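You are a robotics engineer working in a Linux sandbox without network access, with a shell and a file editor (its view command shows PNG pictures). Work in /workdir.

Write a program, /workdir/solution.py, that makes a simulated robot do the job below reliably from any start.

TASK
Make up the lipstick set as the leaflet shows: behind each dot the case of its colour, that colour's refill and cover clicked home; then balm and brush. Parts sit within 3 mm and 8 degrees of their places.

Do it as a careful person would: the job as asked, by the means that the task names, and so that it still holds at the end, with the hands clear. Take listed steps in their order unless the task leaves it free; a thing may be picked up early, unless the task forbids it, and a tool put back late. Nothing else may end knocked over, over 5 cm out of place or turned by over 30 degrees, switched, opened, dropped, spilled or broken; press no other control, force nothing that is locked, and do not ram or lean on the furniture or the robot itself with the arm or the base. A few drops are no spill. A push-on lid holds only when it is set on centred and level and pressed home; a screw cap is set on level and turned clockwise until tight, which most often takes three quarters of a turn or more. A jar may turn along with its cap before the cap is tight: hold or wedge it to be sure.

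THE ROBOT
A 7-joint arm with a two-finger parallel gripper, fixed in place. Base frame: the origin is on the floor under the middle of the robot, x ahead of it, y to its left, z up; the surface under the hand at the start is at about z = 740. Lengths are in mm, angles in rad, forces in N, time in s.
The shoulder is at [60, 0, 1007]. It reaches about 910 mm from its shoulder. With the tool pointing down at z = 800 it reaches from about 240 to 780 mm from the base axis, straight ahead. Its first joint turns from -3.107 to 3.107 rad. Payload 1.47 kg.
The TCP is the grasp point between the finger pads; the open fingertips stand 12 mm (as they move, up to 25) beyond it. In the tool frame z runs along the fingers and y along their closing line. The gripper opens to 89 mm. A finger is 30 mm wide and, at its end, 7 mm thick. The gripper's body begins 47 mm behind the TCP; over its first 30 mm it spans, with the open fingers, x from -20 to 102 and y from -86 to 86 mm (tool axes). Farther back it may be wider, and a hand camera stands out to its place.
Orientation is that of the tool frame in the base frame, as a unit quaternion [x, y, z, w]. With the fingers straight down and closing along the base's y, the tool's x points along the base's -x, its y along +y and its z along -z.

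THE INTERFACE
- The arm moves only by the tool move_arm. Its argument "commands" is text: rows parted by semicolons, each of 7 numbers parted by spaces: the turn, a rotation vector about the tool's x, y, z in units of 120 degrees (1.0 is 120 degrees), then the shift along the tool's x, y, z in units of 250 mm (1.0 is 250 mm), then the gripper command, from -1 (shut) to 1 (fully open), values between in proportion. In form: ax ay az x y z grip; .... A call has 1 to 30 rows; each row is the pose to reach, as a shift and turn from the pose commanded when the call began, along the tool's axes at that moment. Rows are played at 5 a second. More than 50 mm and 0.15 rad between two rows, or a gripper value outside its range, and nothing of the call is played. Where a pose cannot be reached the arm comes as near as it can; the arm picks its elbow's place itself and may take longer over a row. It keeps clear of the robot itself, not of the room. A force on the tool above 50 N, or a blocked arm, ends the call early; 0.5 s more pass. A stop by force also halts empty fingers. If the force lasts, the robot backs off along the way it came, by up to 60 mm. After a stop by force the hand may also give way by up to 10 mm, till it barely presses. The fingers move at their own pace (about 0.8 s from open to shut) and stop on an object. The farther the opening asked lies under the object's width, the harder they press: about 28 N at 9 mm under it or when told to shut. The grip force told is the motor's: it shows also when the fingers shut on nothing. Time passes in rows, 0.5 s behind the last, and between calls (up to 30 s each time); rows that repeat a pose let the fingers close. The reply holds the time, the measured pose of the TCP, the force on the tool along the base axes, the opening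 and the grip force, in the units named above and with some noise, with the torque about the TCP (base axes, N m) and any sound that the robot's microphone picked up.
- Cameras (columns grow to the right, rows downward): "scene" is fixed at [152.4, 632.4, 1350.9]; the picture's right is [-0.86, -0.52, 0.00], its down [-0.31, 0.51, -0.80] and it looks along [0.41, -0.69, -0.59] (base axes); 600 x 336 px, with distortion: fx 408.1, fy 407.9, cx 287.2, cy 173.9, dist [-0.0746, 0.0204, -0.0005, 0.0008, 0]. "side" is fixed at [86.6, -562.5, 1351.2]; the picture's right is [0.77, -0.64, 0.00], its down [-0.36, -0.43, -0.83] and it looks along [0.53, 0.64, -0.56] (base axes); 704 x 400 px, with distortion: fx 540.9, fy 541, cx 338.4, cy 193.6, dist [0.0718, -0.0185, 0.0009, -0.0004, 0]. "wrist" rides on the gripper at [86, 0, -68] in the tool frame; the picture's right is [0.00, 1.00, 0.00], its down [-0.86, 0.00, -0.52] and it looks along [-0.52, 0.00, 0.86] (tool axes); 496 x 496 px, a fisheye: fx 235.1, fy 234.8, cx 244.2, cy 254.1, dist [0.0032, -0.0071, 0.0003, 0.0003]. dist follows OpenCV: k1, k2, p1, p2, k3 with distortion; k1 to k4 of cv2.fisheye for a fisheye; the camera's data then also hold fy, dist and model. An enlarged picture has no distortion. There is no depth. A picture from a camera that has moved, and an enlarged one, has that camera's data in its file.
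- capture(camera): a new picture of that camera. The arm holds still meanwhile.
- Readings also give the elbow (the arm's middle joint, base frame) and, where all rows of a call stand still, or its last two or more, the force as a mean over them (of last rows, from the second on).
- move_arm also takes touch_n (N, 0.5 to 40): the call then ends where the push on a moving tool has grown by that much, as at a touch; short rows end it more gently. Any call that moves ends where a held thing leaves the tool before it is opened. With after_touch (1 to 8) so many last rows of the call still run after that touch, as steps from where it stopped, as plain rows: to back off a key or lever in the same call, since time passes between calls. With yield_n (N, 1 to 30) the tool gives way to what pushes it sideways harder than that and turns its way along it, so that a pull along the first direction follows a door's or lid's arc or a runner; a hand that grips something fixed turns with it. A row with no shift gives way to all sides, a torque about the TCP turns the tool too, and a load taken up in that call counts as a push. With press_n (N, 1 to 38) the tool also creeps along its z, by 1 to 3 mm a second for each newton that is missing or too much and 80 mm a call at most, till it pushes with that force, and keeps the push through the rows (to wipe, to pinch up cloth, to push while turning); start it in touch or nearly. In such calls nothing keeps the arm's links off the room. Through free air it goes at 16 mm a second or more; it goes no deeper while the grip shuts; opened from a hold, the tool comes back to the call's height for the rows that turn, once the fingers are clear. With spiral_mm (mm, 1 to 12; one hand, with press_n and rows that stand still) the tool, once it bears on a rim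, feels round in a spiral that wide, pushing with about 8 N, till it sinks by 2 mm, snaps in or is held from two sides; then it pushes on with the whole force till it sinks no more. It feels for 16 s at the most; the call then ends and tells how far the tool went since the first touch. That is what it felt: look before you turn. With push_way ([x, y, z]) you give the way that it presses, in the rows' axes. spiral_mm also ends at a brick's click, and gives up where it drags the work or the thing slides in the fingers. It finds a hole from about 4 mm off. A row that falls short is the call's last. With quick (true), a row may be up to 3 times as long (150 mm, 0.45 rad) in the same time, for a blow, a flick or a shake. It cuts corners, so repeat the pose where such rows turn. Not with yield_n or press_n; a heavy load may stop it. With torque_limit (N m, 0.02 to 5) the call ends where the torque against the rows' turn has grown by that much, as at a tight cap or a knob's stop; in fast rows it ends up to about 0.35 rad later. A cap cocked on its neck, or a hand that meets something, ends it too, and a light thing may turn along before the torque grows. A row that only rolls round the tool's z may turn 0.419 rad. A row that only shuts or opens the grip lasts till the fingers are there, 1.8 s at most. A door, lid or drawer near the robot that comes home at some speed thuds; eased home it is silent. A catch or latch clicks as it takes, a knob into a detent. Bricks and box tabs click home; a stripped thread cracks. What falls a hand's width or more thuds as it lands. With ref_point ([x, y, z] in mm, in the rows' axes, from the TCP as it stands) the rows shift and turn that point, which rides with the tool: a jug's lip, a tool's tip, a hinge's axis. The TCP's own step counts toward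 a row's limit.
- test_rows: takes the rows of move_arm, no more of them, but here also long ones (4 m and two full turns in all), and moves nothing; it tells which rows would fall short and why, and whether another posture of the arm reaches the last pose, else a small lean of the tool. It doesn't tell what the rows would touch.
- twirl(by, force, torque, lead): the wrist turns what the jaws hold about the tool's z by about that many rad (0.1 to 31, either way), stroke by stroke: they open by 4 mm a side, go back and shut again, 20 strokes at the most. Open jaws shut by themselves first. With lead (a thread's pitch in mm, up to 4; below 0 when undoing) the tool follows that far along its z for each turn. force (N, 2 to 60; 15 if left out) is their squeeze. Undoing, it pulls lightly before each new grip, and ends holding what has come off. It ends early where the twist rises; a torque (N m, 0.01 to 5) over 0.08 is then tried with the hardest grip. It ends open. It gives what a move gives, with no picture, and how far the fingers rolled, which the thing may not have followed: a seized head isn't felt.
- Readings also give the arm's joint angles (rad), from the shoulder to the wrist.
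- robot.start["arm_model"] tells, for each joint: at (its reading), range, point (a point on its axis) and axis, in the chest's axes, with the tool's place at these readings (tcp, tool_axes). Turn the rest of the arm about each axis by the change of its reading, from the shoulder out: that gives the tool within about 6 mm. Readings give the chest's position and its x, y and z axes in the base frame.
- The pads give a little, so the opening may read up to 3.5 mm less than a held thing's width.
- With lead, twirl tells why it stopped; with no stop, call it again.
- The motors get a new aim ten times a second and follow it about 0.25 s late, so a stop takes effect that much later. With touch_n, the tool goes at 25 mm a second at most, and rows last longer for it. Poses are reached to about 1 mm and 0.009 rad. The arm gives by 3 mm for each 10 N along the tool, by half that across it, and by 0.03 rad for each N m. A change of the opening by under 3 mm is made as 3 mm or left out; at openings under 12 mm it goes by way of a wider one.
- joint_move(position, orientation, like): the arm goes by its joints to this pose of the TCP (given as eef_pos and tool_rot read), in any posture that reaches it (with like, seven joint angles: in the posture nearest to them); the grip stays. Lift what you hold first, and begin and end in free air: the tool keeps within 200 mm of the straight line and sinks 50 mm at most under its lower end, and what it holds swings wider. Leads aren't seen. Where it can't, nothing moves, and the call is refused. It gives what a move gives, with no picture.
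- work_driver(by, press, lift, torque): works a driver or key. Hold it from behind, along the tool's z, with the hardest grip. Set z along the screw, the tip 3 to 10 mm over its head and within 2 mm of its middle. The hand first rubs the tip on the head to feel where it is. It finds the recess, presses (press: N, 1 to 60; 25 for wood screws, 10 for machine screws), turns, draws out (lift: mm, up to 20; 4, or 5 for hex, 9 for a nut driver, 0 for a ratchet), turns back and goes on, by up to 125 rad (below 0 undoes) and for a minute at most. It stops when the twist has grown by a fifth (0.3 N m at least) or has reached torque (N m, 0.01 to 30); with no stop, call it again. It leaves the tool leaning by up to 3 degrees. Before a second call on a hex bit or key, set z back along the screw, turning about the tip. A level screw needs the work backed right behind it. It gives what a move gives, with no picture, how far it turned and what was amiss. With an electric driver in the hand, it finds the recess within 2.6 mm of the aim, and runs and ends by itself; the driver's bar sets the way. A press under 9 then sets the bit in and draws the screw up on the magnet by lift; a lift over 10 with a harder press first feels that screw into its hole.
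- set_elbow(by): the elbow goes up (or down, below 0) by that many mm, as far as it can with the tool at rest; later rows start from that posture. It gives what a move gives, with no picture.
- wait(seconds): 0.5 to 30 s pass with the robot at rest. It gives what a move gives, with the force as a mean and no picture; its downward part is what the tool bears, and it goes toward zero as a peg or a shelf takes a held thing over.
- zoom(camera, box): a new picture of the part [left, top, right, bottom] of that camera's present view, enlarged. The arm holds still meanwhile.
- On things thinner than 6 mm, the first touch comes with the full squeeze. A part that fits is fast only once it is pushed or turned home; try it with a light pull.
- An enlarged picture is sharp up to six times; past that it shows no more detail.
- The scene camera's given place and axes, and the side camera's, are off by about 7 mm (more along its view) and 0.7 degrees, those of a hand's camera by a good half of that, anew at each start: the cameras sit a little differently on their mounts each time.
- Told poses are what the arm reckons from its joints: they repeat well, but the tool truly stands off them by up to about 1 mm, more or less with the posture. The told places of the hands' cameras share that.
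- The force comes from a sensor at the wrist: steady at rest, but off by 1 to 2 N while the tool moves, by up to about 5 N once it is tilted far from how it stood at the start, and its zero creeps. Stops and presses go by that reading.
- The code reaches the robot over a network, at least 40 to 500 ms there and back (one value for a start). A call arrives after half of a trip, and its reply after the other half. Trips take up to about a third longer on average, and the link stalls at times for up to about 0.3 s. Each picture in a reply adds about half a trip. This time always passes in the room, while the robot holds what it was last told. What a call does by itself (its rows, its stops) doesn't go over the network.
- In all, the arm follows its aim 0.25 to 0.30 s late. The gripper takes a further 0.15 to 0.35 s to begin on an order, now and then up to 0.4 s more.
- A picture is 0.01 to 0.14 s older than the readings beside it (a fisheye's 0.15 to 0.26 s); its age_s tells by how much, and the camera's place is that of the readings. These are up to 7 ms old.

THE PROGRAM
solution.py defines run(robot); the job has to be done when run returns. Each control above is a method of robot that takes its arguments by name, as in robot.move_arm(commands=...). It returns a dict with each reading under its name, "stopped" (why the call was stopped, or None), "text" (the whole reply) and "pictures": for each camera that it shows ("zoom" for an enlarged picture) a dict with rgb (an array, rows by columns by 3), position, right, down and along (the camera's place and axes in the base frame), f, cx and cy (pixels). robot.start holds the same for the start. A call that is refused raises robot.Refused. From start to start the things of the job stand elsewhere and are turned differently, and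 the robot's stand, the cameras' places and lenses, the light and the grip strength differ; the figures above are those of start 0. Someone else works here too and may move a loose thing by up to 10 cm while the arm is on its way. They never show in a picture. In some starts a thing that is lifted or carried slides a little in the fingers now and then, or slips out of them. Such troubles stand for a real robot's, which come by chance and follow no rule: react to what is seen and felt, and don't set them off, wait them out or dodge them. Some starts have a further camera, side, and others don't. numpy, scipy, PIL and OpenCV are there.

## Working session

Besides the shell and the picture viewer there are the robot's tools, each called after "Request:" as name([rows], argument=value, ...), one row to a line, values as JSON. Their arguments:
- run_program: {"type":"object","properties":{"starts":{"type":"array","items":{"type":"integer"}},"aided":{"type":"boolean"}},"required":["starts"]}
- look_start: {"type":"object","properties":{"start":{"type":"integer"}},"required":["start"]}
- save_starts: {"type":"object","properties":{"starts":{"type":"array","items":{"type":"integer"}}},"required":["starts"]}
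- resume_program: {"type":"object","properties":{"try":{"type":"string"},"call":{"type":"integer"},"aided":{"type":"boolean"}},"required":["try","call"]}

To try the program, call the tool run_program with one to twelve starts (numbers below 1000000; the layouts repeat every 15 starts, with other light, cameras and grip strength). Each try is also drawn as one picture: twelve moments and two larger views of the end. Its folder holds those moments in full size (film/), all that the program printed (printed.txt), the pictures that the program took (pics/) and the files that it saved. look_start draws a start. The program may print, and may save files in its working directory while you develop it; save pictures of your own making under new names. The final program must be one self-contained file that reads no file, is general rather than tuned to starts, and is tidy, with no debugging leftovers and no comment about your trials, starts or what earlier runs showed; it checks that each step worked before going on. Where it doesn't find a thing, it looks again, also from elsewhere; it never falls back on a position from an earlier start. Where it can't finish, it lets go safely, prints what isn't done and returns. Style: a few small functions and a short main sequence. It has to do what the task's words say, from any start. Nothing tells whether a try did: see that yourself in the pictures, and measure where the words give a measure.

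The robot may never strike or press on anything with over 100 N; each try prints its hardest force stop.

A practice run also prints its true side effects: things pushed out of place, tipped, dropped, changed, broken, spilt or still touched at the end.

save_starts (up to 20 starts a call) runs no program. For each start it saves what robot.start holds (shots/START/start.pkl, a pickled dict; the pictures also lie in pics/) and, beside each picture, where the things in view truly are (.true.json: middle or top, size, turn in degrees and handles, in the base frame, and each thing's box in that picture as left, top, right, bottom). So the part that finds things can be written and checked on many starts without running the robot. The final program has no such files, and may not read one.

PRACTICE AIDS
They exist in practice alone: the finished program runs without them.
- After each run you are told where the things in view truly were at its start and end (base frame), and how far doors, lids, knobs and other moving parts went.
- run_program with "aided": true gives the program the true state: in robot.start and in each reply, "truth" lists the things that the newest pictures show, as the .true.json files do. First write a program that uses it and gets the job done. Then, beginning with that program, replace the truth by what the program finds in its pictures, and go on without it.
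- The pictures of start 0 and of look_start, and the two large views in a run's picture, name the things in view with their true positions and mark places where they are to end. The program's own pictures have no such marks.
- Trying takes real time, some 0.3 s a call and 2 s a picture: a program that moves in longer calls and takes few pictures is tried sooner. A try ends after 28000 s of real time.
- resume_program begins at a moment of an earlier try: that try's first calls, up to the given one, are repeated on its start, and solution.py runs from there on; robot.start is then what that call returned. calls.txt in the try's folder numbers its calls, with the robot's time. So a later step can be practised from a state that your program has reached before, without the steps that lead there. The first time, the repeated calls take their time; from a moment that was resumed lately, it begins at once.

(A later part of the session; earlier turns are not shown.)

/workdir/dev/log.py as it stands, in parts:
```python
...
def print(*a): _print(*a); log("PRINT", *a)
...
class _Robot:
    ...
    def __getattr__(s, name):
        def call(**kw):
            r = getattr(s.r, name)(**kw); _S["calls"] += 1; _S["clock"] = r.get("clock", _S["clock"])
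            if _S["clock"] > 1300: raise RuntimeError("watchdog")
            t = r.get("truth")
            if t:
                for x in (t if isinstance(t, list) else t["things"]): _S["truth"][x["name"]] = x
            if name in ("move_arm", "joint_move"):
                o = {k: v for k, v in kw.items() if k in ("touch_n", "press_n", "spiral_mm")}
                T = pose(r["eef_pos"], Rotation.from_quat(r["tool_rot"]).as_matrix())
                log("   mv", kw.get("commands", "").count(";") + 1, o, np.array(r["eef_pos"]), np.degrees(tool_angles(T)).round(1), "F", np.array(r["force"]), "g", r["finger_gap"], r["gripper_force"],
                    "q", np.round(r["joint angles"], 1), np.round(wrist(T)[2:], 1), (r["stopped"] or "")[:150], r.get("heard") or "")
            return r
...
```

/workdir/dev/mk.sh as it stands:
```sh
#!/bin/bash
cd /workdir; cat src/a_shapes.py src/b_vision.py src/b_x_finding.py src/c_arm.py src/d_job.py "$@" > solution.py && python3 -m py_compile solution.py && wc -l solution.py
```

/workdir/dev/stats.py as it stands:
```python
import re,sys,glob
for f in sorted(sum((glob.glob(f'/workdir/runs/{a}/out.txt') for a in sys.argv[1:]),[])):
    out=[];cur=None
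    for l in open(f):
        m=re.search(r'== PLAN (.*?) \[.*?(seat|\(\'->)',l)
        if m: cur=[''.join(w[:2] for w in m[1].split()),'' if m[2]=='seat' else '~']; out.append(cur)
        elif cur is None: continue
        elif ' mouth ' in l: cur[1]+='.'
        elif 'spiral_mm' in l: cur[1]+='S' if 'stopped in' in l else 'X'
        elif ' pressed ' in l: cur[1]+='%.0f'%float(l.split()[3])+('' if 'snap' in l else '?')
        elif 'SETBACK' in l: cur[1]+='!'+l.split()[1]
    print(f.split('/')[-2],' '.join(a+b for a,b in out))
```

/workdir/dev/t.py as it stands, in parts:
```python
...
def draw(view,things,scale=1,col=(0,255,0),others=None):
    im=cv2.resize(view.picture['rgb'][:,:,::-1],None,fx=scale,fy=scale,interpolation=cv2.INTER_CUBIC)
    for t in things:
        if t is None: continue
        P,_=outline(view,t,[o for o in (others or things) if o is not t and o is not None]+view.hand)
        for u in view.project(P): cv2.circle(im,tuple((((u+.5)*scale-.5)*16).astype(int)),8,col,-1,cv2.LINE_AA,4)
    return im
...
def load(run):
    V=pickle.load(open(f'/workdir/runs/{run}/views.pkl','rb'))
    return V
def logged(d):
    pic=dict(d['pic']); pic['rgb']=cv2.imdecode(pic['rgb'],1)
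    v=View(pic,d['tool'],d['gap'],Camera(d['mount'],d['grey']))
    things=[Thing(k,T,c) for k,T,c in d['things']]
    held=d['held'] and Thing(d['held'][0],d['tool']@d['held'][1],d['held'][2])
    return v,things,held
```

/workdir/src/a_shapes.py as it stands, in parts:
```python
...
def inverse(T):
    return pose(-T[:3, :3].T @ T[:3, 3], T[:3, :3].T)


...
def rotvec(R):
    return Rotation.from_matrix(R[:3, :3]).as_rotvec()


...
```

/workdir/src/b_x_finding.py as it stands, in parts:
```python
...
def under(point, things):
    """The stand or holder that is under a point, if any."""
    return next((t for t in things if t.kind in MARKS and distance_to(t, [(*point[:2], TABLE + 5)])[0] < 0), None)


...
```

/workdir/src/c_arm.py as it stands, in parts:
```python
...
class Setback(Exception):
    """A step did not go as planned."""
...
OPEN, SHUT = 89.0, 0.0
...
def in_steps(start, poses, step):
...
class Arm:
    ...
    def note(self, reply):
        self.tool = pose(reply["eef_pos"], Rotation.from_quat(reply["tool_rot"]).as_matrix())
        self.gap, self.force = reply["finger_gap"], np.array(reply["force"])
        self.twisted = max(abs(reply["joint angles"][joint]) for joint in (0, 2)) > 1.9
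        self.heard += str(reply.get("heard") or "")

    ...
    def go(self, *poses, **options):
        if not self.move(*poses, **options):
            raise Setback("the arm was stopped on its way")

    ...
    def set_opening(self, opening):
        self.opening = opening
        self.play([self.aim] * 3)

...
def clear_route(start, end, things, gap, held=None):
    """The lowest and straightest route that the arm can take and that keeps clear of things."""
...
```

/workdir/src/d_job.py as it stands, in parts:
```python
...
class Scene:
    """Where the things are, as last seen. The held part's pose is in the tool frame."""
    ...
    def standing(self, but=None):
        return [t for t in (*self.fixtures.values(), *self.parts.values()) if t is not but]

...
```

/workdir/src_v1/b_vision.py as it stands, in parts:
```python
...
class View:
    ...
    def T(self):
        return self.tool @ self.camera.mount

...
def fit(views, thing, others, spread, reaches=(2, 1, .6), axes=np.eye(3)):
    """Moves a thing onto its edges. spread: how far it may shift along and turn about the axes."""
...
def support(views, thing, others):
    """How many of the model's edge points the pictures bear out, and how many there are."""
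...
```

```bash
cd /workdir && cat src/d_job.py
```

```text
# ---------------------------------------------------------------- keeping track of the table

START = tool_pose((460, 0, 1020))
LOOKOUTS = [tool_pose((540, y, 925), 0, .26) for y in (390, 130, -130, -390)]
OTHER_LOOKOUTS = [tool_pose((x, y, 905), yaw, .2) for x, yaw in ((600, 1.57), (440, -1.57))
                  for y in (-360, -120, 120, 360)]
CLICK_LIMIT = 20.0
FINDERS = {"stand": find_stand, "holder": find_holder}


class Scene:
    """Where the things are, as last seen. The held part's pose is in the tool frame."""

    def __init__(self, arm):
        self.arm, self.camera = arm, Camera(NOMINAL_MOUNT)
        self.lens = arm.robot.start["pictures"]["wrist"]
        self.fixtures, self.parts, self.held, self.taken = {}, {}, None, None
        self.colours, self.joined, self.last_seen = None, set(), {}

    @property
    def stand(self):
        return self.fixtures["stand"]

    @property
    def carried(self):
        return self.held.moved(self.arm.tool)

    def standing(self, but=None):
        return [t for t in (*self.fixtures.values(), *self.parts.values()) if t is not but]

    def things(self, but=None):
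        return self.standing(but) + ([self.carried] if self.held else [])

    def seat(self, key):
        """A part as it is to end."""
        kind, colour = key
        x, y, _ = HOLES[self.colours.index(colour) if colour else {"balm": 4, "brush": 5}[kind]]
        return Thing(kind, pose(apply(self.stand.T, (x, y, STAND_FLOOR + ON_CASE.get(kind, 0)))), colour)

    def ready_for(self, key):
        """Whether the part that comes under this one is in place."""
        below = {"refill": "case", "cover": "refill"}.get(key[0])
        return not below or self.done((below, key[1]))

    def seated(self, key):
        if key not in self.parts or not self.ready_for(key):
            return False
        part, seat = self.parts[key], self.seat(key)
        return (abs(part.foot - seat.foot) < (8, 8, 3.5)).all() and part.axis[2] > .99

    def done(self, key):
        return key in self.joined or key[0] not in ON_CASE and self.seated(key)

    def view(self, picture):
        return View(picture, self.arm.tool, self.arm.gap, self.camera)

    def capture(self):
        return self.view(self.arm.call("capture", camera="wrist")["pictures"]["wrist"])

    def zoom(self, point, radius):
        whole = self.view(self.lens)
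        size = np.array(whole.shape[::-1])
        half = np.clip(radius / whole.pixel_size(point), size[0] / 12, size[0] / 3)
        centre = np.clip(whole.project(point), half + 1, size - half - 1)
        box = [float(value) for value in (*(centre - half), *(centre + half))]
        return self.view(self.arm.call("zoom", camera="wrist", box=box)["pictures"]["zoom"])

    def travel(self, tool, opening=None):
        """Goes to a pose over the things; an empty hand takes on the opening on its way."""
        arm, things = self.arm, self.standing()
        if opening:
            arm.opening = opening
        gap = 2 * self.held.radius if self.held else round(max(arm.gap, arm.opening))
        if arm.twisted:
            arm.move(*clear_route(arm.aim, START, things, gap, self.held))
            arm.rest_at(START)
        arm.go(*clear_route(arm.aim, tool, things, gap, self.held))

    def shift(self, old, new):
        """Notes that the stand or the holder is elsewhere, with all that is in it."""
        if old:
            motion = new.T @ inverse(old.T)
            if old.kind == "holder" and motion[0, 0] < 0:
                motion = motion @ turned_about(old.foot, UP * np.pi)
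            self.parts.update({key: part.moved(motion) for key, part in self.parts.items()
                               if under(part.foot, [old]) and part.foot[2] > TABLE + 3})
        self.fixtures[new.kind] = new

    def locate(self, views, kind):
        """Searches pictures for the stand or the holder. Tells whether it is there."""
        old, new = self.fixtures.get(kind), FINDERS[kind](views)
        others = [t for t in self.things(old) if not old or not under(t.foot, [old])]
        new = new and fit(views, new, others, ON_TABLE, (6, 4, 2, 1))
        if not new or not confirmed(views, new, others, .35, 40):
            return False
        self.shift(old, new)
        return True

    def follow(self, view, kind):
        """Checks that the stand or the holder is where it was, if the picture shows that place well."""
        old = self.fixtures.get(kind)
        if not old or np.linalg.norm(old.middle - view.eye) > 300 or not view.shows(old.middle, 30):
            return
        others = self.things(old)
        new = fit([view], old, others, ON_TABLE, (3, 2, 1))
        found, total = support([view], new, others)
        if total > 60 and found < .4 * total:
            if not self.locate([view], kind):
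                raise Lost(f"the {kind} is not where it was")
        elif total > 60 and apart(old.T, new.T)[0] + 100 * apart(old.T, new.T)[1] > 2.5:
            self.shift(old, new)

    def forget(self, key):
        if key in self.parts:
            self.last_seen[key] = self.parts.pop(key).middle

    def identify(self, view):
        """Takes a closer look at what may be a missing part."""
        loose = [key for key in PARTS if not self.done(key) and not (self.held and self.held.key == key)]
        for paint in dict.fromkeys(body_paint(*key) for key in loose):
            kin, tried = [key for key in loose if body_paint(*key) == paint], []
            for point in sightings(view, paint, self.things()):
                if all(key in self.parts for key in kin) or any(np.linalg.norm(point - p) < 22 for p in tried):
                    continue
                close, things = self.zoom(point, 75 if paint == "black" else 48), self.things()
                rating, part = explain(close, point, kin, things, postures)
                fallen = [key for key in kin if key in self.last_seen and key not in self.parts]
                if fallen and not (part and confirmed([close], part, things, .8)):
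                    other_rating, other = explain(close, point, fallen, things, leanings)
                    part = other if other_rating > rating else part
                tried.append(point)
                if part and face(close, part, [], 2)[2] > .75 and convincing(close, part, things):
                    self.parts[part.key] = part
                    tried.append(part.middle)

    def look(self):
        """Takes a picture and brings what is known up to date with it."""
        view = self.capture()
        for kind in FINDERS:
            self.follow(view, kind)
        for key, part in list(self.parts.items()):
            if key not in self.joined and vanished(view, part, self.things(part)):
                self.forget(key)
        self.identify(view)

    def views_from(self, tools):
        views = []
        for tool in tools:
            self.travel(tool, None if self.held else OPEN)
            views.append(self.capture())
        return views

    def over_stand(self, height):
        x, y, z = self.stand.foot
        return np.clip(x, 420, 590), y, z + height

    def learn_stand(self, views):
        """Calibrates the camera on the stand, and reads the dots."""
        views = views + self.views_from([tool_pose(self.over_stand(145), yaw) for yaw in (-1.4, 0, 1.4)])
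        self.fixtures["stand"] = calibrate(self.camera, views, self.stand)
        self.colours = dot_colours(views, self.stand)

    def survey(self):
        """Looks over the whole table for the stand, the holder and the leaflet."""
        views = []
        for tools in (LOOKOUTS, OTHER_LOOKOUTS[4:]):
            views += self.views_from(tools)
            if self.camera.grey is None:
                self.camera.grey = table_grey(views)
            stand = find_stand(views)
            leaflet = stand and find_leaflet(views, stand)
            if leaflet:
                self.fixtures["leaflet"] = leaflet
            if stand and not self.colours:
                self.fixtures["stand"] = stand
                self.learn_stand(views)
            found = [self.locate(views, kind) for kind in FINDERS]
            if all(found) and leaflet:
                return
        if not found[0]:
            self.colours = None
            raise Lost("the stand is not to be seen")

    def search(self, keys, tools):
        """Looks from one pose after another till these parts are found."""
        for tool in tools:
            if any(key not in self.parts for key in keys):
                self.travel(tool, OPEN)
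                self.look()

    def find(self, key):
        if key not in self.parts:
            near = self.last_seen.get(key, self.stand.foot)
            for tools in (LOOKOUTS, OTHER_LOOKOUTS):
                self.search([key], sorted(tools, key=lambda tool: np.linalg.norm(tool[:3, 3] - near)))
        if key not in self.parts:
            raise Setback("it is not to be seen")
        return self.parts[key]

    def measure_part(self, key):
        """Fits a resting part in an enlarged picture."""
        part = self.parts.get(key)
        if part:
            others = self.things(part)
            view = self.zoom(part.middle, part.length / 2 + 20)
            self.parts[key] = part = best_fit(view, [part], others)[1]
            if convincing(view, part, others):
                return part
            self.forget(key)
        raise Setback("it is not where it was")

    def check_seated(self, key):
        """Checks in an enlarged picture that a part is in its seat."""
        seat, others = self.seat(key), self.things(self.parts[key])
        view = self.zoom(seat.middle, seat.length / 2 + 20)
        if not convincing(view, fit([view], seat, others, (1, 1, .3, 0, 0, 0)), others):
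            self.forget(key)
            raise Setback("it is not in its seat")

    def hold(self, part):
        """Notes a part as held, at its pose in the base frame."""
        self.held = self.taken = part.moved(inverse(self.arm.tool))

    def measure_grip(self, view):
        """Fits the held part, which may have slid between the pads."""
        part, has_slid = fit_held(view, self.taken.moved(self.arm.tool), self.standing())
        self.held = part.moved(inverse(self.arm.tool))
        if has_slid:
            self.taken = self.held

    def measure_seat(self, view, key):
        """Fits the stand, and the case if a part is to go on it. Gives the middle of the opening."""
        kind, colour = key
        others = self.things(self.stand)
        stand = fit([view], self.stand, others, (2, 2, 0, 0, 0, .01), (2, 1, .6))
        if not confirmed([view], stand, others, .45):
            raise Setback("the stand is not where it was")
        self.shift(self.stand, stand)
        if kind not in ON_CASE:
            return self.seat(key).at(stand.length - STAND_FLOOR)
        others = self.things(self.parts.get(("case", colour)))
        case = fit([view], self.seat(("case", colour)), others, (.5, .5, 0, 0, 0, 0), (1.5, 1, .6))
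        if not confirmed([view], case, others, .35):
            raise Setback("its case is not where it was")
        return case.at(case.length if kind == "refill" else ON_CASE["refill"] + SLEEVE_TOP)


# ---------------------------------------------------------------- handling a part

def holding(scene):
    return abs(scene.arm.gap - 2 * scene.held.radius + 1) < 3


def check_grip(scene):
    if not holding(scene):
        raise Setback("it is not in the fingers")


def rise(scene):
    scene.arm.go(overhead(scene.arm.aim, scene.standing(), scene.held))


def squared(grip):
    """A part, in the tool frame, as the closing pads bring it between them."""
    turn = turned_about(grip.middle, np.cross(grip.axis, unit(grip.axis * (1, 0, 1))))
    return grip.moved(pose((0, -grip.middle[1], 0)) @ turn)


def take(scene, key, tool):
    """Goes over a part, looks again, and grips it."""
    arm, planned = scene.arm, scene.parts[key]
    scene.travel(overhead(tool, scene.standing()), wide(planned))
    scene.look()
    part = scene.measure_part(key)
    tool = part.T @ inverse(planned.T) @ tool
    if apart(part.T, planned.T)[0] > 10 or cost(tool, part, scene.standing(part)) == np.inf:
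        raise Setback("things have moved")
    arm.go(raised(tool, arm.aim[2, 3] - tool[2, 3]))
    arm.move(raised(tool, 6), step=5.0, touch_n=4.0)
    if apart(arm.aim, tool)[0] < 8 and arm.feel_down(arm.aim[2, 3] - tool[2, 3]):
        arm.go(raised(arm.aim, .8))
    if apart(arm.aim, tool)[0] > 3.5:
        raise Setback("the fingers met something")
    scene.hold(squared(part.moved(inverse(arm.tool))).moved(arm.tool))
    scene.forget(key)
    arm.set_opening(SHUT)
    check_grip(scene)


def let_go(scene, part):
    """Opens the fingers, leaving the held part at a pose, and rises clear."""
    scene.held, scene.parts[part.key] = None, part
    scene.arm.set_opening(wide(part))
    rise(scene)


def carry(scene, goal_of):
    """Brings the held part over its goal, and follows the goal if that has moved meanwhile."""
    for _ in range(3):
        goal, things = goal_of(), scene.standing()
        total, tool = best_pose(goal, inverse(scene.held.T), things)
        if total == np.inf:
            raise Setback("there is no room for the hand")
        over = overhead(tool, things, scene.held)
        rise(scene)
        scene.travel(over)
        check_grip(scene)
        try:
            scene.look()
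        except Lost:
            scene.survey()
        if max(apart(goal.T, goal_of().T)[0], apart(scene.arm.aim, over)[0]) < 4:
            if cost(tool, goal, scene.standing()) < np.inf:
                scene.measure_grip(scene.zoom(scene.carried.middle, goal.length / 2 + 18))
                return
    raise Setback("its place keeps changing")


def hold_over(scene, point, axis=UP):
    """Brings the held part's foot sideways and then down to a point, with its axis set right."""
    arm, part = scene.arm, scene.carried
    turn = np.cross(part.axis, axis)
    turn *= np.linalg.norm(turn) > .02
    over = pose((point - part.foot) * (1, 1, 0)) @ turned_about(part.foot, turn) @ arm.tool
    free = arm.move(over, raised(over, point[2] - part.foot[2]), step=5.0, touch_n=4.0)
    for _ in range(3):
        off = (point - scene.carried.foot) * (1, 1, 0)
        if free and np.linalg.norm(off) > .4:
            free = arm.move(pose(.7 * off) @ arm.aim, touch_n=4.0)
    check_grip(scene)


def set_down(scene, goal):
    """Leaves the held part on the table."""
    arm = scene.arm
    carry(scene, lambda: goal)
    hold_over(scene, goal.foot + UP * 10, goal.axis)
    touched = arm.feel_down(scene.carried.foot[2] - goal.foot[2] + 6)
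    check_grip(scene)
    arm.go(raised(arm.aim, .3 * touched))
    middle = scene.carried.middle
    let_go(scene, part_at(*goal.key, (*middle[:2], goal.middle[2]), goal.axis))


def enter(scene, key):
    """Lines the held part up with its seat and lowers it in."""
    arm, seat = scene.arm, scene.seat(key)
    hold_over(scene, seat.at(45 if key[0] == "cover" else 27))
    for attempt, aside in enumerate((0, 0, .8, -.8, 0)):
        view = scene.zoom((scene.carried.at(20) + seat.at(18)) / 2, 45)
        scene.measure_grip(view)
        mouth = scene.measure_seat(view, key)
        hold_over(scene, mouth + UP * 2.5 + aside * unit(arm.aim[:3, 0] * (1, 1, 0)))
        arm.feel_down(scene.carried.foot[2] - seat.foot[2] + 3)
        check_grip(scene)
        short = scene.carried.foot[2] - mouth[2]
        if 1 < abs(short) < 8:
            scene.hold(scene.carried.moved(pose(-UP * short)))
        if attempt and abs(short) < 4:
            arm.feel_round(3.0)
        if scene.carried.foot[2] < mouth[2] - 8:
            return
        arm.go(raised(arm.aim, max(0, mouth[2] + 7 - scene.carried.foot[2])))
    raise Setback("it does not go in")


def push_home(scene, key, again):
    """Leaves the held part at the bottom of its seat; a refill or a cover is pressed till it clicks."""
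    arm, seat = scene.arm, scene.seat(key)
    if scene.carried.foot[2] > seat.foot[2] + 4:
        arm.feel_down(scene.carried.foot[2] - seat.foot[2])
    try:
        if key[0] in ON_CASE:
            force = arm.press(CLICK_LIMIT)
            if "snap" in arm.heard or again and force > CLICK_LIMIT:
                scene.joined |= {key, ("case", key[1])}
    finally:
        let_go(scene, seat)
    if key not in scene.joined:
        scene.check_seated(key)


def roll_out(scene, key):
    """Rolls a lying part into the open under the shut fingers."""
    arm, part = scene.arm, scene.parts[key]
    tool, _ = rolling_stroke(part, scene.standing(part))
    scene.travel(overhead(tool, scene.standing()), wide(part))
    scene.look()
    part = scene.measure_part(key)
    tool, shift = rolling_stroke(part, scene.standing(part))
    scene.travel(overhead(tool, scene.standing()), SHUT)
    if arm.move(raised(tool, 6), step=5.0, touch_n=4.0) and arm.feel_down(10):
        arm.go(raised(arm.aim, -1))
        arm.move(pose(shift) @ arm.aim, step=2.0, touch_n=10.0)
    scene.forget(key)
    rise(scene)
    arm.set_opening(wide(part))
    scene.look()


def make_room(scene, key):
    """Frees a part that no grip reaches: moves a neighbour aside, or else rolls it out."""
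    part = scene.parts[key]
    gaps = {other: distance_to(other, part_points(part)).min() for other in scene.parts.values()
            if other is not part and not scene.done(other.key)}
    for other in sorted((other for other in gaps if gaps[other] < 35), key=gaps.get):
        with suppress(Blocked):
            things = scene.standing(other)
            tool, goal = plan(other, standing_places(other, things)[0], things)
            take(scene, other.key, tool)
            return set_down(scene, goal)
    if not part.lying:
        raise Setback(f"the {part.name} is wedged in")
    roll_out(scene, key)


def advance(scene, key):
    """One move of a part: into its seat, or into a posture from which it can get there."""
    part, seat = scene.find(key), scene.seat(key)
    if scene.done(key):
        return
    in_seat = scene.seated(key)
    try:
        tool, goal = plan(part, seat, scene.standing(part))
    except Blocked:
        return make_room(scene, key)
    take(scene, key, tool)
    if goal is not seat:
        return set_down(scene, goal)
    if not in_seat:
        carry(scene, lambda: scene.seat(key))
        enter(scene, key)
    push_home(scene, key, again=in_seat)


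def recover(scene):
    """After a setback: frees the hand and rises clear."""
    arm = scene.arm
    if scene.held and holding(scene):
        set_down(scene, standing_places(scene.carried, scene.standing())[0])
    elif scene.held:
        scene.last_seen[scene.held.key] = scene.carried.middle
        arm.opening, scene.held = wide(scene.held), None
        arm.wait(3)
    rise(scene)
    scene.look()


def persist(scene, step, *arguments, tries=5):
    """Does a step, recovering from setbacks and trying again. Tells whether it worked."""
    trouble = None
    for _ in range(tries):
        try:
            if isinstance(trouble, Lost):
                scene.survey()
            if trouble or scene.held:
                recover(scene)
            step(scene, *arguments)
            return True
        except Setback as setback:
            trouble = setback
    print(f"Giving up for now: {trouble}")
    return False


# ---------------------------------------------------------------- the job

def look_round(scene):
    scene.arm.rest_at(START)
    scene.survey()
    scene.search(PARTS, LOOKOUTS)


def put_in_place(scene, key):
    for _ in range(7):
        if scene.ready_for(key) and not scene.done(key):
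            advance(scene, key)


def inspect(scene):
    """Looks at the stand from two sides, forgetting what is no longer in its place."""
    for yaw in (-.7, .7):
        scene.travel(tool_pose(scene.over_stand(165), yaw), OPEN)
        scene.look()


def withdraw(scene):
    """Takes the hand clear; a part for which no better place was found is left where it is."""
    if scene.held:
        scene.arm.feel_down(scene.carried.foot[2] - TABLE + 5)
        let_go(scene, scene.carried)
    scene.travel(START, OPEN)


def run(robot):
    scene = Scene(Arm(robot))
    left = PARTS
    if persist(scene, look_round, tries=3):
        for _ in range(2):
            for kind in PROFILES:
                for key in 2 * [key for key in PARTS if key[0] == kind]:
                    persist(scene, put_in_place, key)
            persist(scene, inspect, tries=2)
            left = [key for key in PARTS if not scene.done(key)]
            if not left:
                break
    with suppress(Setback):
        withdraw(scene)
    names = [f"{colour} {kind}".strip() for kind, colour in left]
    print("Not done: " + ", ".join(names) if left else "The set is made up.")
```

```bash
cd /workdir && dev/mk.sh dev/log.py && ls runs | tail -20
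```

```text
1732 solution.py
009_start17
009_start4
010_start0
010_start17
010_start4
011_start0
011_start1
011_start2
011_start3
012_start10
012_start11
012_start12
012_start13
012_start14
012_start4
012_start5
012_start6
012_start7
012_start8
012_start9
```

Request:
run_program(starts=[5,8,11,14], aided=true)

```text
start 5: the program ran to its end; ended at 689 s after 466 calls; force stops 0; side effects: none; picture: runs/013_start5/film.png
truly, at the start (base frame, mm): lipstick stand middle [522.0, -114.0, 755.0], turned -167.0 degrees; red lipstick case middle [448.0, 128.0, 760.0], turned -44.0 degrees; pink lipstick case middle [560.0, -7.0, 760.0], turned -98.0 degrees; orange lipstick case middle [536.0, 204.0, 760.0], turned -83.0 degrees; purple lipstick case middle [502.0, 129.0, 760.0], turned -79.0 degrees; lip brush middle [562.0, -469.0, 795.0], turned -102.0 degrees; lip balm pot middle [433.0, 51.0, 758.0], turned 50.0 degrees; red lipstick refill middle [593.0, -322.0, 775.0], turned -102.0 degrees; red lipstick cover middle [529.0, 45.0, 762.0], turned -107.0 degrees; pink lipstick refill middle [573.0, -420.0, 775.0], turned -102.0 degrees; pink lipstick cover middle [564.0, 118.0, 762.0], turned -71.0 degrees; orange lipstick refill middle [603.0, -273.0, 775.0], turned -102.0 degrees; orange lipstick cover middle [644.0, 38.0, 750.0], turned -113.0 degrees; purple lipstick refill middle [583.0, -371.0, 775.0], turned -102.0 degrees; purple lipstick cover middle [572.0, 260.0, 762.0], turned -115.0 degrees; leaflet middle [799.0, -177.0, 873.0], turned -94.0 degrees
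truly, at the end (base frame, mm): lipstick stand middle [522.0, -114.0, 755.0], turned -167.0 degrees; red lipstick case middle [593.0, -84.0, 772.0], turned -73.0 degrees; pink lipstick case middle [544.0, -95.0, 772.0], turned -53.0 degrees; orange lipstick case middle [495.0, -106.0, 772.0], turned -128.0 degrees; purple lipstick case middle [446.0, -117.0, 772.0], turned 93.0 degrees; lip brush middle [578.0, -132.0, 802.0], turned -132.0 degrees; lip balm pot middle [480.0, -153.0, 770.0], turned -40.0 degrees; red lipstick refill middle [593.0, -84.0, 803.0], turned -87.0 degrees; red lipstick cover middle [593.0, -84.0, 815.0], turned -121.0 degrees; pink lipstick refill middle [544.0, -95.0, 803.0], turned -27.0 degrees; pink lipstick cover middle [544.0, -95.0, 815.0], turned -100.0 degrees; orange lipstick refill middle [495.0, -106.0, 803.0], turned -56.0 degrees; orange lipstick cover middle [495.0, -106.0, 815.0], turned 75.0 degrees; purple lipstick refill middle [446.0, -117.0, 803.0], turned -57.0 degrees; purple lipstick cover middle [446.0, -117.0, 815.0], turned -159.0 degrees; leaflet middle [799.0, -177.0, 873.0], turned -94.0 degrees
c51 the arm was stopped on its way
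c80 the arm was stopped on its way
The set is made up.
clock 689 cpu 47 views 136

start 8: the program ran to its end; ended at 841 s after 512 calls; force stops 0; side effects: none; picture: runs/013_start8/film.png
truly, at the start (base frame, mm): lipstick stand middle [447.0, -128.0, 755.0], turned 112.0 degrees; red lipstick case middle [493.0, 208.0, 760.0], turned -58.0 degrees; pink lipstick case middle [400.0, 23.0, 760.0], turned 125.0 degrees; orange lipstick case middle [403.0, 247.0, 760.0], turned -91.0 degrees; purple lipstick case middle [626.0, 13.0, 760.0], turned -87.0 degrees; lip brush middle [616.0, -483.0, 795.0], turned -68.0 degrees; lip balm pot middle [745.0, -299.0, 758.0], turned 36.0 degrees; red lipstick refill middle [559.0, -344.0, 775.0], turned -68.0 degrees; red lipstick cover middle [545.0, 102.0, 762.0], turned -103.0 degrees; pink lipstick refill middle [597.0, -437.0, 775.0], turned -68.0 degrees; pink lipstick cover middle [565.0, 210.0, 762.0], turned -51.0 degrees; orange lipstick refill middle [633.0, -161.0, 748.0], turned -119.0 degrees; orange lipstick cover middle [634.0, -68.0, 750.0], turned -13.0 degrees; purple lipstick refill middle [578.0, -391.0, 775.0], turned -68.0 degrees; purple lipstick cover middle [615.0, 236.0, 762.0], turned -86.0 degrees; leaflet middle [794.0, 11.0, 873.0], turned -90.0 degrees
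truly, at the end (base frame, mm): lipstick stand middle [447.0, -128.0, 755.0], turned 112.0 degrees; red lipstick case middle [488.0, -192.0, 772.0], turned -118.0 degrees; pink lipstick case middle [469.0, -146.0, 772.0], turned 96.0 degrees; orange lipstick case middle [451.0, -99.0, 772.0], turned -65.0 degrees; purple lipstick case middle [433.0, -52.0, 772.0], turned -102.0 degrees; lip brush middle [438.0, -185.0, 802.0], turned 37.0 degrees; lip balm pot middle [403.0, -91.0, 770.0], turned 95.0 degrees; red lipstick refill middle [488.0, -192.0, 803.0], turned -68.0 degrees; red lipstick cover middle [488.0, -192.0, 815.0], turned -148.0 degrees; pink lipstick refill middle [469.0, -146.0, 803.0], turned -40.0 degrees; pink lipstick cover middle [469.0, -146.0, 815.0], turned -110.0 degrees; orange lipstick refill middle [451.0, -99.0, 803.0], turned 60.0 degrees; orange lipstick cover middle [451.0, -99.0, 815.0], turned -132.0 degrees; purple lipstick refill middle [433.0, -52.0, 803.0], turned -37.0 degrees; purple lipstick cover middle [433.0, -52.0, 815.0], turned -132.0 degrees; leaflet middle [794.0, 11.0, 873.0], turned -90.0 degrees
c104 the arm was stopped on its way
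c475 the stand is not where it was
The set is made up.
clock 841 cpu 55 views 153

start 11: the program ran to its end; ended at 640 s after 418 calls; force stops 0; side effects: none; picture: runs/013_start11/film.png
truly, at the start (base frame, mm): lipstick stand middle [434.0, 33.0, 755.0], turned 12.0 degrees; red lipstick case middle [534.0, 335.0, 760.0], turned -53.0 degrees; pink lipstick case middle [520.0, 205.0, 760.0], turned -91.0 degrees; orange lipstick case middle [421.0, 309.0, 760.0], turned -126.0 degrees; purple lipstick case middle [460.0, 153.0, 760.0], turned -76.0 degrees; lip brush middle [576.0, -326.0, 795.0], turned -82.0 degrees; lip balm pot middle [709.0, -376.0, 758.0], turned -176.0 degrees; red lipstick refill middle [555.0, -177.0, 775.0], turned -82.0 degrees; red lipstick cover middle [615.0, 277.0, 762.0], turned -106.0 degrees; pink lipstick refill middle [569.0, -276.0, 775.0], turned -82.0 degrees; pink lipstick cover middle [600.0, 322.0, 762.0], turned -86.0 degrees; orange lipstick refill middle [548.0, -128.0, 775.0], turned -82.0 degrees; orange lipstick cover middle [580.0, 135.0, 750.0], turned 110.0 degrees; purple lipstick refill middle [562.0, -227.0, 775.0], turned -82.0 degrees; purple lipstick cover middle [634.0, 381.0, 762.0], turned -103.0 degrees; refill holder middle [562.0, -227.0, 752.0], turned -82.0 degrees
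truly, at the end (base frame, mm): lipstick stand middle [434.0, 33.0, 755.0], turned 12.0 degrees; red lipstick case middle [364.0, 4.0, 772.0], turned -82.0 degrees; pink lipstick case middle [412.0, 14.0, 772.0], turned -122.0 degrees; orange lipstick case middle [461.0, 24.0, 772.0], turned -168.0 degrees; purple lipstick case middle [511.0, 34.0, 772.0], turned -91.0 degrees; lip brush middle [379.0, 52.0, 802.0], turned 38.0 degrees; lip balm pot middle [477.0, 70.0, 770.0], turned 139.0 degrees; red lipstick refill middle [364.0, 4.0, 803.0], turned -67.0 degrees; red lipstick cover middle [364.0, 4.0, 815.0], turned -135.0 degrees; pink lipstick cover middle [412.0, 14.0, 815.0], turned -161.0 degrees; orange lipstick refill middle [461.0, 24.0, 803.0], turned -37.0 degrees; orange lipstick cover middle [461.0, 24.0, 815.0], turned 105.0 degrees; purple lipstick cover middle [511.0, 34.0, 815.0], turned -133.0 degrees; refill holder middle [561.0, -226.0, 752.0], turned -82.0 degrees; leaflet middle [825.0, 170.0, 873.0], turned -110.0 degrees
The set is made up.
clock 640 cpu 43 views 114

start 14: the program ran to its end; ended at 662 s after 429 calls; force stops 0; side effects: none; picture: runs/013_start14/film.png
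truly, at the start (base frame, mm): lipstick stand middle [418.0, 59.0, 755.0], turned -114.0 degrees; red lipstick case middle [588.0, 158.0, 760.0], turned -11.0 degrees; pink lipstick case middle [536.0, -33.0, 760.0], turned -89.0 degrees; orange lipstick case middle [465.0, 221.0, 760.0], turned 89.0 degrees; purple lipstick case middle [576.0, 110.0, 760.0], turned 10.0 degrees; lip brush middle [650.0, -493.0, 795.0], turned -93.0 degrees; lip balm pot middle [512.0, -259.0, 758.0], turned 100.0 degrees; red lipstick refill middle [657.0, -343.0, 775.0], turned -93.0 degrees; red lipstick cover middle [570.0, 55.0, 750.0], turned 105.0 degrees; pink lipstick refill middle [652.0, -443.0, 775.0], turned -93.0 degrees; pink lipstick cover middle [708.0, 111.0, 762.0], turned -105.0 degrees; orange lipstick refill middle [623.0, -172.0, 748.0], turned -19.0 degrees; orange lipstick cover middle [706.0, -60.0, 762.0], turned -62.0 degrees; purple lipstick refill middle [655.0, -393.0, 775.0], turned -93.0 degrees; purple lipstick cover middle [644.0, 147.0, 762.0], turned -89.0 degrees
truly, at the end (base frame, mm): lipstick stand middle [418.0, 59.0, 755.0], turned -114.0 degrees; red lipstick case middle [436.0, 133.0, 772.0], turned 5.0 degrees; pink lipstick case middle [416.0, 88.0, 772.0], turned -58.0 degrees; orange lipstick case middle [395.0, 42.0, 772.0], turned 89.0 degrees; purple lipstick case middle [375.0, -3.0, 772.0], turned -50.0 degrees; lip brush middle [466.0, 93.0, 802.0], turned 71.0 degrees; lip balm pot middle [423.0, 3.0, 770.0], turned 100.0 degrees; red lipstick refill middle [436.0, 133.0, 803.0], turned -32.0 degrees; red lipstick cover middle [436.0, 133.0, 815.0], turned 135.0 degrees; pink lipstick refill middle [416.0, 88.0, 803.0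], turned 1.0 degrees; pink lipstick cover middle [416.0, 88.0, 815.0], turned -120.0 degrees; orange lipstick refill middle [395.0, 42.0, 803.0], turned -106.0 degrees; orange lipstick cover middle [395.0, 42.0, 815.0], turned 13.0 degrees; purple lipstick refill middle [375.0, -3.0, 803.0], turned -18.0 degrees; purple lipstick cover middle [375.0, -3.0, 815.0], turned -89.0 degrees; leaflet middle [855.0, 2.0, 873.0], turned -93.0 degrees
The set is made up.
clock 662 cpu 45 views 124
```

```bash
cd /workdir && cat dev/show.sh; dev/show.sh runs/013_start5 44 56 230; echo ....; dev/show.sh runs/013_start5 76 84 230; echo ....; dev/show.sh runs/013_start8 100 108 230
```

```text
#!/bin/bash
# show.sh run from to : compact log
grep -v " view " $1/out.txt | awk -v a=$2 -v b=$3 '{c=substr($2,2)+0; if(c>=a&&c<=b) print}' | sed -E 's/ q \[[^]]*\] \[[^]]*\]//; s/the force on the tool changed by as much as was asked.*/TOUCH/; s/ +/ /g; s/\{\} //; s/'"'"'//g' | cut -c1-${4:-190}
 65.7 c45 seen purple case [500.51 128.49 760. ] [0. 0. 1.] True [851.35 0.86 0.79] err [-1.49 -0.51 0. ] tilt 0
 67.2 c46 mv 2 [501.3 128.6 827. ] [15.1 0.1 -0. ] F [0.3 0. 0.1] g 31.7 0.0 
 69.5 c47 mv 8 {touch_n: 4.0} [500.4 127.9 795.6] [14.9 -0. 0. ] F [ 0.2 -0.2 0.1] g 31.7 0.2 
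 71.2 c48 mv 5 {touch_n: 3.5} [501.1 128.7 789.2] [14.9 -0. 0. ] F [ 0.5 -0.1 0.4] g 31.7 0.0 
 71.2 c48 forget (case, purple)
 72.8 c49 mv 3 [501.2 128.7 789.4] [14.9 0.1 -0. ] F [0.7 0.1 0.9] g 20.9 27.6 
 74.2 c50 mv 3 [500.6 129.1 852.4] [15.1 -0. 0. ] F [ 0.9 -0.1 -0.1] g 20.9 28.6 
 76.2 c51 mv 10 [450.5 -95.5 852. ] [-12.6 -0. 0.3] F [ 0.7 -0.1 0.3] g 0.0 22.8 stopped in row 8: the held thing left the tool; the commanded pose is now the measured one 
 76.2 c51 SETBACK the arm was stopped on its way
 81.5 c53 mv 2 [450.5 -95.6 852.2] [-12.6 -0. 0.2] F [0.8 0.3 0.5] g 32.0 0.0 
 81.5 c55 seen purple case [487.36 11.45 750.96] [ 0.55 0.83 -0.03] True [961.93 0.92 0.74] err [-0.64 -0.55 -0.04] tilt 90
 81.5 c55 == PLAN purple case [487.36 11.45 750.96] [56. -2. 0.] (->, array([400. , 220. , 750.5]), array([-0.54, 0.84, 0. ])) cost 0.2
 88.4 c56 mv 13 [487. 11.8 827.1] [56.6 -1.6 -0.1] F [ 0.3 -0.2 0.3] g 32.0 0.0 
....
 118.6 c76 mv 12 {touch_n: 4.0} [392.9 232.5 776.2] [122.9 -40. -0.2] F [-0.9 0.7 -1.1] g 31.7 0.0 
 120.0 c77 mv 4 {touch_n: 3.5} [392.7 232.4 770.2] [122.9 -40. -0.2] F [-1.1 0.4 -1.4] g 31.7 0.0 
 120.0 c77 forget (case, purple)
 121.9 c78 mv 3 [392.6 232.4 770.3] [122.9 -40.1 -0.1] F [-0.8 0.4 -0.8] g 20.3 28.0 
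 123.2 c79 mv 3 [392.8 232.4 833.5] [122.9 -40.1 0. ] F [-1.1 0.6 -1.4] g 20.3 27.6 
 127.8 c80 mv 20 [388.1 232.8 837.2] [ 0.6 25.2 0.1] F [ 0.8 -0.6 0.7] g 0.0 23.0 stopped in row 20: the held thing left the tool; the commanded pose is now the measured one 
 127.8 c80 SETBACK the arm was stopped on its way
 133.3 c82 mv 2 [388. 232.9 837.1] [ 0.7 25.1 -0. ] F [ 0.8 -0.6 0.4] g 32.0 0.0 
 133.3 c84 seen purple case [425.37 243.61 750.5 ] [0.96 0.26 0. ] True [957.49 0.91 0.76] err [-0.63 -0.39 -0.5 ] tilt 90
 133.3 c84 == PLAN purple case [425.37 243.61 750.5 ] [15. -0. -0.] (->, array([420. , 240. , 750.5]), array([-0.55, 0.83, 0. ])) cost 0.0
....
 168.9 c100 mv 8 {touch_n: 4.0} [404.4 246.7 794.7] [29.8 0.2 -0.2] F [ 0.4 0.2 -0.1] g 32.0 0.1 
 170.4 c101 mv 4 {touch_n: 3.5} [404.6 246.9 788.7] [29.8 0.2 -0.2] F [ 0.5 0.2 -0.2] g 32.0 0.2 
 170.4 c101 forget (case, orange)
 172.4 c102 mv 3 [404.7 246.9 788.9] [29.8 0.2 -0.2] F [0.6 0.3 0. ] g 20.8 27.8 
 173.8 c103 mv 3 [403.9 247. 851.5] [29.8 0.2 -0.2] F [ 0.2 0. -0.4] g 20.8 28.3 
 175.6 c104 mv 12 [423.7 105.8 858.8] [5.4 0.1 0.2] F [ 0.1 -0.1 -0.7] g 0.0 21.8 stopped in row 5: the held thing left the tool; the commanded pose is now the measured one 
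 175.6 c104 SETBACK the arm was stopped on its way
 181.1 c106 mv 2 [423.7 106. 858.8] [5.4 0.1 0.1] F [ 0.2 0.2 -0.3] g 32.0 0.2 
 181.1 c108 seen orange case [382.6 185.07 750.5 ] [-0.99 -0.12 0. ] True [1047.36 0.89 0.88] err [ 0.6 0.07 -0.5 ] tilt 90
 181.1 c108 == PLAN orange case [382.6 185.07 750.5 ] [-173. -40. 0.] (->, array([400., 160., 760.]), array([0., 0., 1.])) cost 1.3
```

```bash
cd /workdir && dev/show.sh runs/013_start8 455 490 230; python3 dev/stats.py '013_*' | head -80
```

```text
 744.2 c455 mv 4 {touch_n: 4.0} [397.7 -94.6 823.3] [29.9 15. -0.1] F [ 0.4 0.8 -0.3] g 32.0 27.7 
 747.5 c456 mv 13 {touch_n: 3.5} [398.2 -95.1 802.8] [29.9 15. -0.1] F [0.6 0.4 0.1] g 32.0 28.4 stopped in row 13: TOUCH
 749.5 c457 mv 3 [398.2 -95.1 802.8] [29.9 15. -0.1] F [ 0.8 0.5 -0.1] g 42.4 0.0 
 750.8 c458 mv 3 [398.2 -95.2 882.1] [29.9 15. -0.2] F [ 0.3 0.5 -0.4] g 42.4 0.0 
 750.8 c459 seen balm [404.21 -92.24 769.88] [0. 0. 1.] True [802.83 0.75 0.98] err [ 1.21 -1.24 -0.12] tilt 0
 750.8 c459 == PLAN brush [ 614.27 -485.64 795.51] [-45. 15. 0.] -> seat cost 0.0
 755.2 c460 mv 15 [ 610.3 -480.9 890.6] [-45. 15.1 -0.1] F [ 0.3 0.8 -0.5] g 22.4 0.0 
 755.2 c462 seen brush [ 614.86 -483.91 795.51] [0. 0. 1.] True [348.22 0.42 0.95] err [-0.14 -0.91 0.51] tilt 0
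 757.2 c463 mv 2 [ 610.4 -479.2 890.9] [-45. 15.1 -0.1] F [ 0.4 0.6 -0.3] g 22.4 0.0 
 760.9 c464 mv 15 {touch_n: 4.0} [ 609.9 -479.5 823.9] [-45. 15.1 -0.1] F [0.4 0.8 0.2] g 22.4 0.0 
 762.5 c465 mv 4 {touch_n: 3.5} [ 610.1 -479.4 818.1] [-45. 15.1 -0.1] F [ 0.3 0.6 -0.3] g 22.4 0.0 
 762.5 c465 forget (brush, )
 764.4 c466 mv 3 [ 610.1 -479.4 818.2] [-45. 15.1 -0.1] F [ 0.3 0.6 -0.2] g 12.0 27.9 
 765.9 c467 mv 3 [ 610.1 -479.2 876. ] [-45. 15.1 -0.1] F [ 0.4 0.6 -0.6] g 12.0 27.9 
 769.7 c468 mv 15 [ 432.8 -189.2 929.1] [30.1 14.9 0.2] F [ 0.3 0.7 -0.5] g 12.0 27.9 
 769.7 c470 grip brush foot [-12.7 -0. 72.29] -> [-12.65 0.46 72.29] turn [0. 0. 0.] [418.55 0.66 0.81] err [ 0.65 -0.3 -0.5 ] tilt 1
 775.4 c471 mv 18 {touch_n: 4.0} [ 432.7 -189.1 852.2] [29.9 14.9 0.1] F [0.8 0.4 0.1] g 12.0 27.9 
 776.5 c472 mv 2 {touch_n: 4.0} [ 433.5 -188.1 852.2] [29.9 14.9 0.1] F [ 0.9 0.5 -0.2] g 12.0 27.7 
 777.7 c473 mv 2 {touch_n: 4.0} [ 433.4 -188.1 852.2] [29.9 14.9 0.1] F [ 0.9 0.5 -0.2] g 12.0 27.5 
 778.8 c474 mv 2 {touch_n: 4.0} [ 433.4 -188.1 852.2] [29.9 14.9 0.1] F [ 0.8 0.6 -0.3] g 12.0 28.0 
 778.8 c475 grip brush foot [-12.65 0.46 72.29] -> [-12.59 0.4 72.29] turn [ 0. -0. 0.] [271.13 0.55 0.89] err [ 0.3 -1.16 -0.39] tilt 0
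 778.8 c475 SETBACK the stand is not where it was
 780.6 c476 mv 3 [ 433.1 -189.7 928.4] [29.9 14.9 0.2] F [ 0.7 0.6 -0.3] g 12.0 27.9 
 783.2 c477 mv 9 [ 413.5 -340.5 875.5] [ 0.1 15.1 0.1] F [ 0.8 0.7 -0.3] g 12.0 27.6 
 783.2 c479 grip brush foot [-12.59 0.4 72.29] -> [-12.64 0.33 72.29] turn [0. 0. 0.] [644.54 0.77 0.94] err [ 0.09 -0.82 -1.08] tilt 0
 787.4 c480 mv 13 {touch_n: 4.0} [ 413.8 -339.7 822.5] [ 0.1 15.1 0.1] F [ 1. 0.7 -0.1] g 12.0 27.5 
 789.8 c481 mv 9 {touch_n: 3.5} [ 414.3 -340.1 812.6] [ 0.1 15.1 0.1] F [0.6 1.1 0.7] g 12.0 28.0 stopped in row 8: TOUCH
 790.9 c482 mv 2 [ 413.7 -339.6 812.6] [ 0.1 15.1 0.1] F [0.8 0.9 0.1] g 12.0 27.5 
 792.7 c483 mv 3 [ 413.7 -339.7 812.6] [ 0.1 15.1 0.1] F [0.8 0.8 0.1] g 22.7 0.1 
 794.0 c484 mv 3 [ 413.4 -339.9 886.2] [ 0. 15.1 0.1] F [ 0.6 0.7 -0.4] g 22.7 0.1 
 795.2 c485 mv 2 [ 413.5 -339.9 886. ] [ 0.1 15.1 0.1] F [ 0.7 0.5 -0.4] g 22.7 0.1 
 795.2 c486 == PLAN brush [ 420.29 -339.92 790.51] [-45. -0. 0.] -> seat cost 0.0
 798.6 c487 mv 10 [ 420.4 -340.3 882.7] [-44.8 0.1 0.3] F [ 0.6 0.6 -0.2] g 22.7 0.1 
 798.6 c489 seen brush [ 420.05 -339.65 790.51] [0. 0. 1.] True [685.83 0.69 0.94] err [ 0.05 -0.65 0.51] tilt 0
 800.6 c490 mv 2 [ 420.4 -340.3 882.8] [-44.8 0.1 0.3] F [ 0.6 0.6 -0.1] g 22.7 0.0 
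013_start11 puca.. orca..S pica..S reca. pure.18 orre.15 pire.17 rere.16 puco.17 orco~ orco.14 pico.16 reco.18 ba. br..
013_start14 puca. orca. pica. reca. pure.16 orre~ orre~ orre.17 pire.15 rere.15 puco.18 orco.16 pico.15 reco~ reco.16 ba. br..
013_start5 puca!c51 puca~ puca~!c80 puca~ puca~ puca..S orca. pica.. reca..S pure.13 orre..17 pire.13 rere.15 puco.16 orco~ orco.15 pico.15 reco.15 ba. br.
013_start8 puca.. orca!c104 orca~ orca. pica. reca.. pure.14 orre~ orre.16 pire.16 rere.13 puco.15 orco~ orco~ orco.14 pico.14 reco.12 ba. br!c475 br.
```

```bash
cd /workdir && cat dev/t.py && grep -n "c475 view" runs/013_start8/out.txt
```

```text
import pickle,time,sys,glob
for f in sorted(glob.glob('/workdir/src/[a-d]_*.py')): exec(compile(open(f).read(),f,'exec'))
np.set_printoptions(precision=2,suppress=True,linewidth=170)
def draw(view,things,scale=1,col=(0,255,0),others=None):
    im=cv2.resize(view.picture['rgb'][:,:,::-1],None,fx=scale,fy=scale,interpolation=cv2.INTER_CUBIC)
    for t in things:
        if t is None: continue
        P,_=outline(view,t,[o for o in (others or things) if o is not t and o is not None]+view.hand)
        for u in view.project(P): cv2.circle(im,tuple((((u+.5)*scale-.5)*16).astype(int)),8,col,-1,cv2.LINE_AA,4)
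    return im
def tile(ims,n,name):
    h,w=ims[0].shape[:2]; ims=[cv2.resize(i,(w,h),interpolation=cv2.INTER_AREA) for i in ims]
    while len(ims)%n: ims.append(ims[0]*0)
    cv2.imwrite(name,np.vstack([np.hstack(ims[i:i+n]) for i in range(0,len(ims),n)]))
def mkview(l,cam):
    c=l[4]; Rc=Rotation.from_matrix(np.column_stack([c['right'],c['down'],c['along']])).as_matrix()
    return View(c,pose(l[1],Rc@NOMINAL_MOUNT[:3,:3].T),l[3],cam)
WANT=[(k,c) for c in COLOURS for k in ('case','refill','cover')]+[('balm',''),('brush','')]
def tname(p): return {'balm':'lip balm pot','brush':'lip brush'}.get(p.kind,f'{p.colour} lipstick {p.kind}')
def load(run):
    V=pickle.load(open(f'/workdir/runs/{run}/views.pkl','rb'))
    return V
def logged(d):
    pic=dict(d['pic']); pic['rgb']=cv2.imdecode(pic['rgb'],1)
    v=View(pic,d['tool'],d['gap'],Camera(d['mount'],d['grey']))
    things=[Thing(k,T,c) for k,T,c in d['things']]
    held=d['held'] and Thing(d['held'][0],d['tool']@d['held'][1],d['held'][2])
    return v,things,held
622: 778.8 c475 view 141 zoom [ 439.15 -185.48  784.54]
```

```bash
cd /workdir && cat > dev/t6.py <<'E'
exec(open('/workdir/dev/t.py').read())
V=load('013_start8'); v,things,held=logged(V[141])
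stand=[t for t in things if t.kind=='stand'][0]
others=[t for t in things if t is not stand]+[held]
s=fit([v],stand,others,(2,2,0,0,0,.01),(2,1,.6))
print(s.foot,stand.foot,support([v],s,others),support([v],stand,others))
cv2.imwrite('v/a.png',np.hstack([cv2.resize(v.picture['rgb'][:,:,::-1],None,fx=1.4,fy=1.4),draw(v,[s],1.4,others=others+[s])]))
E
python3 dev/t6.py
```

```text
[ 448.12 -128.52  740.  ] [ 448.29 -128.11  740.  ] (np.float32(19.0), 19) (np.float32(17.0), 20)
```

View /workdir/v/a.png

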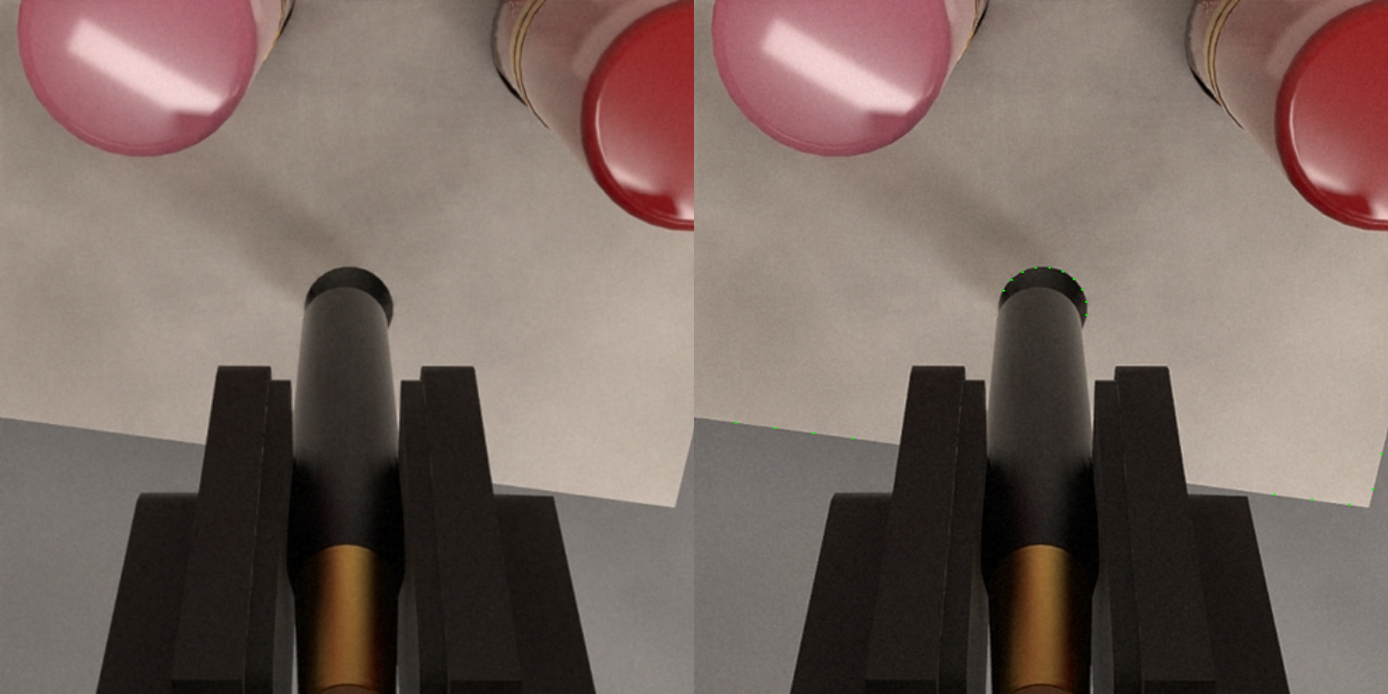

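```bash
cd /workdir && sed -i 's/if not confirmed(\[view\], stand, others, .45):/if not confirmed([view], stand, others, .45, 8):/' src/d_job.py && cat > dev/drop.py <<'E'

# ======== development: let a carried part fall, to exercise the recovery ========
_D = {"n": 0, "rng": None, "keys": {}}
_travel = Scene.travel
def _dropping(sc, tool, opening=None):
    arm = sc.arm
    if _D["rng"] is None: _D["rng"] = np.random.default_rng(int(sc.lens["rgb"].astype(int).sum()) + SEED)
    rng = _D["rng"]
    if sc.held and _D["n"] < MOST and sc.held.kind in KINDS and not _D["keys"].get(sc.held.key) and under(tool[:3, 3], [sc.stand]) and rng.random() < CHANCE:
        _D["n"] += 1; _D["keys"][sc.held.key] = 1
        poses = clear_route(arm.aim, tool, sc.standing(), 2 * sc.held.radius, sc.held)
        steps = in_steps(arm.aim, poses, 45.0)
        cut = max(0, len(steps) - int(rng.integers(2, 7)))
        if cut > 12: arm.go(*steps[:cut - 12]); steps = steps[cut - 12:]; cut = 12
        steps = steps + [steps[-1]] * 3
        rel = [inverse(arm.aim) @ T for T in steps]
        rows = [[*rotvec(T) / np.radians(120), *T[:3, 3] / 250, -1 if i < cut else 0] for i, T in enumerate(rel)]
        arm.note(arm.call("move_arm", commands=";".join(" ".join(f"{v:.5f}" for v in row) for row in rows))); arm.aim = arm.tool
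        arm.set_opening(SHUT)
        raise Setback(f"TEST DROP {sc.held.name}")
    return _travel(sc, tool, opening)
Scene.travel = _dropping
E
cat > dev/par.py <<'E'
SEED, MOST, CHANCE, KINDS = 1, 4, .35, ("case", "refill", "cover", "balm", "brush")
E
sed -i 's/> 1300: raise/> 2200: raise/' dev/log.py; dev/mk.sh dev/log.py dev/par.py dev/drop.py
```

```text
1755 solution.py
```

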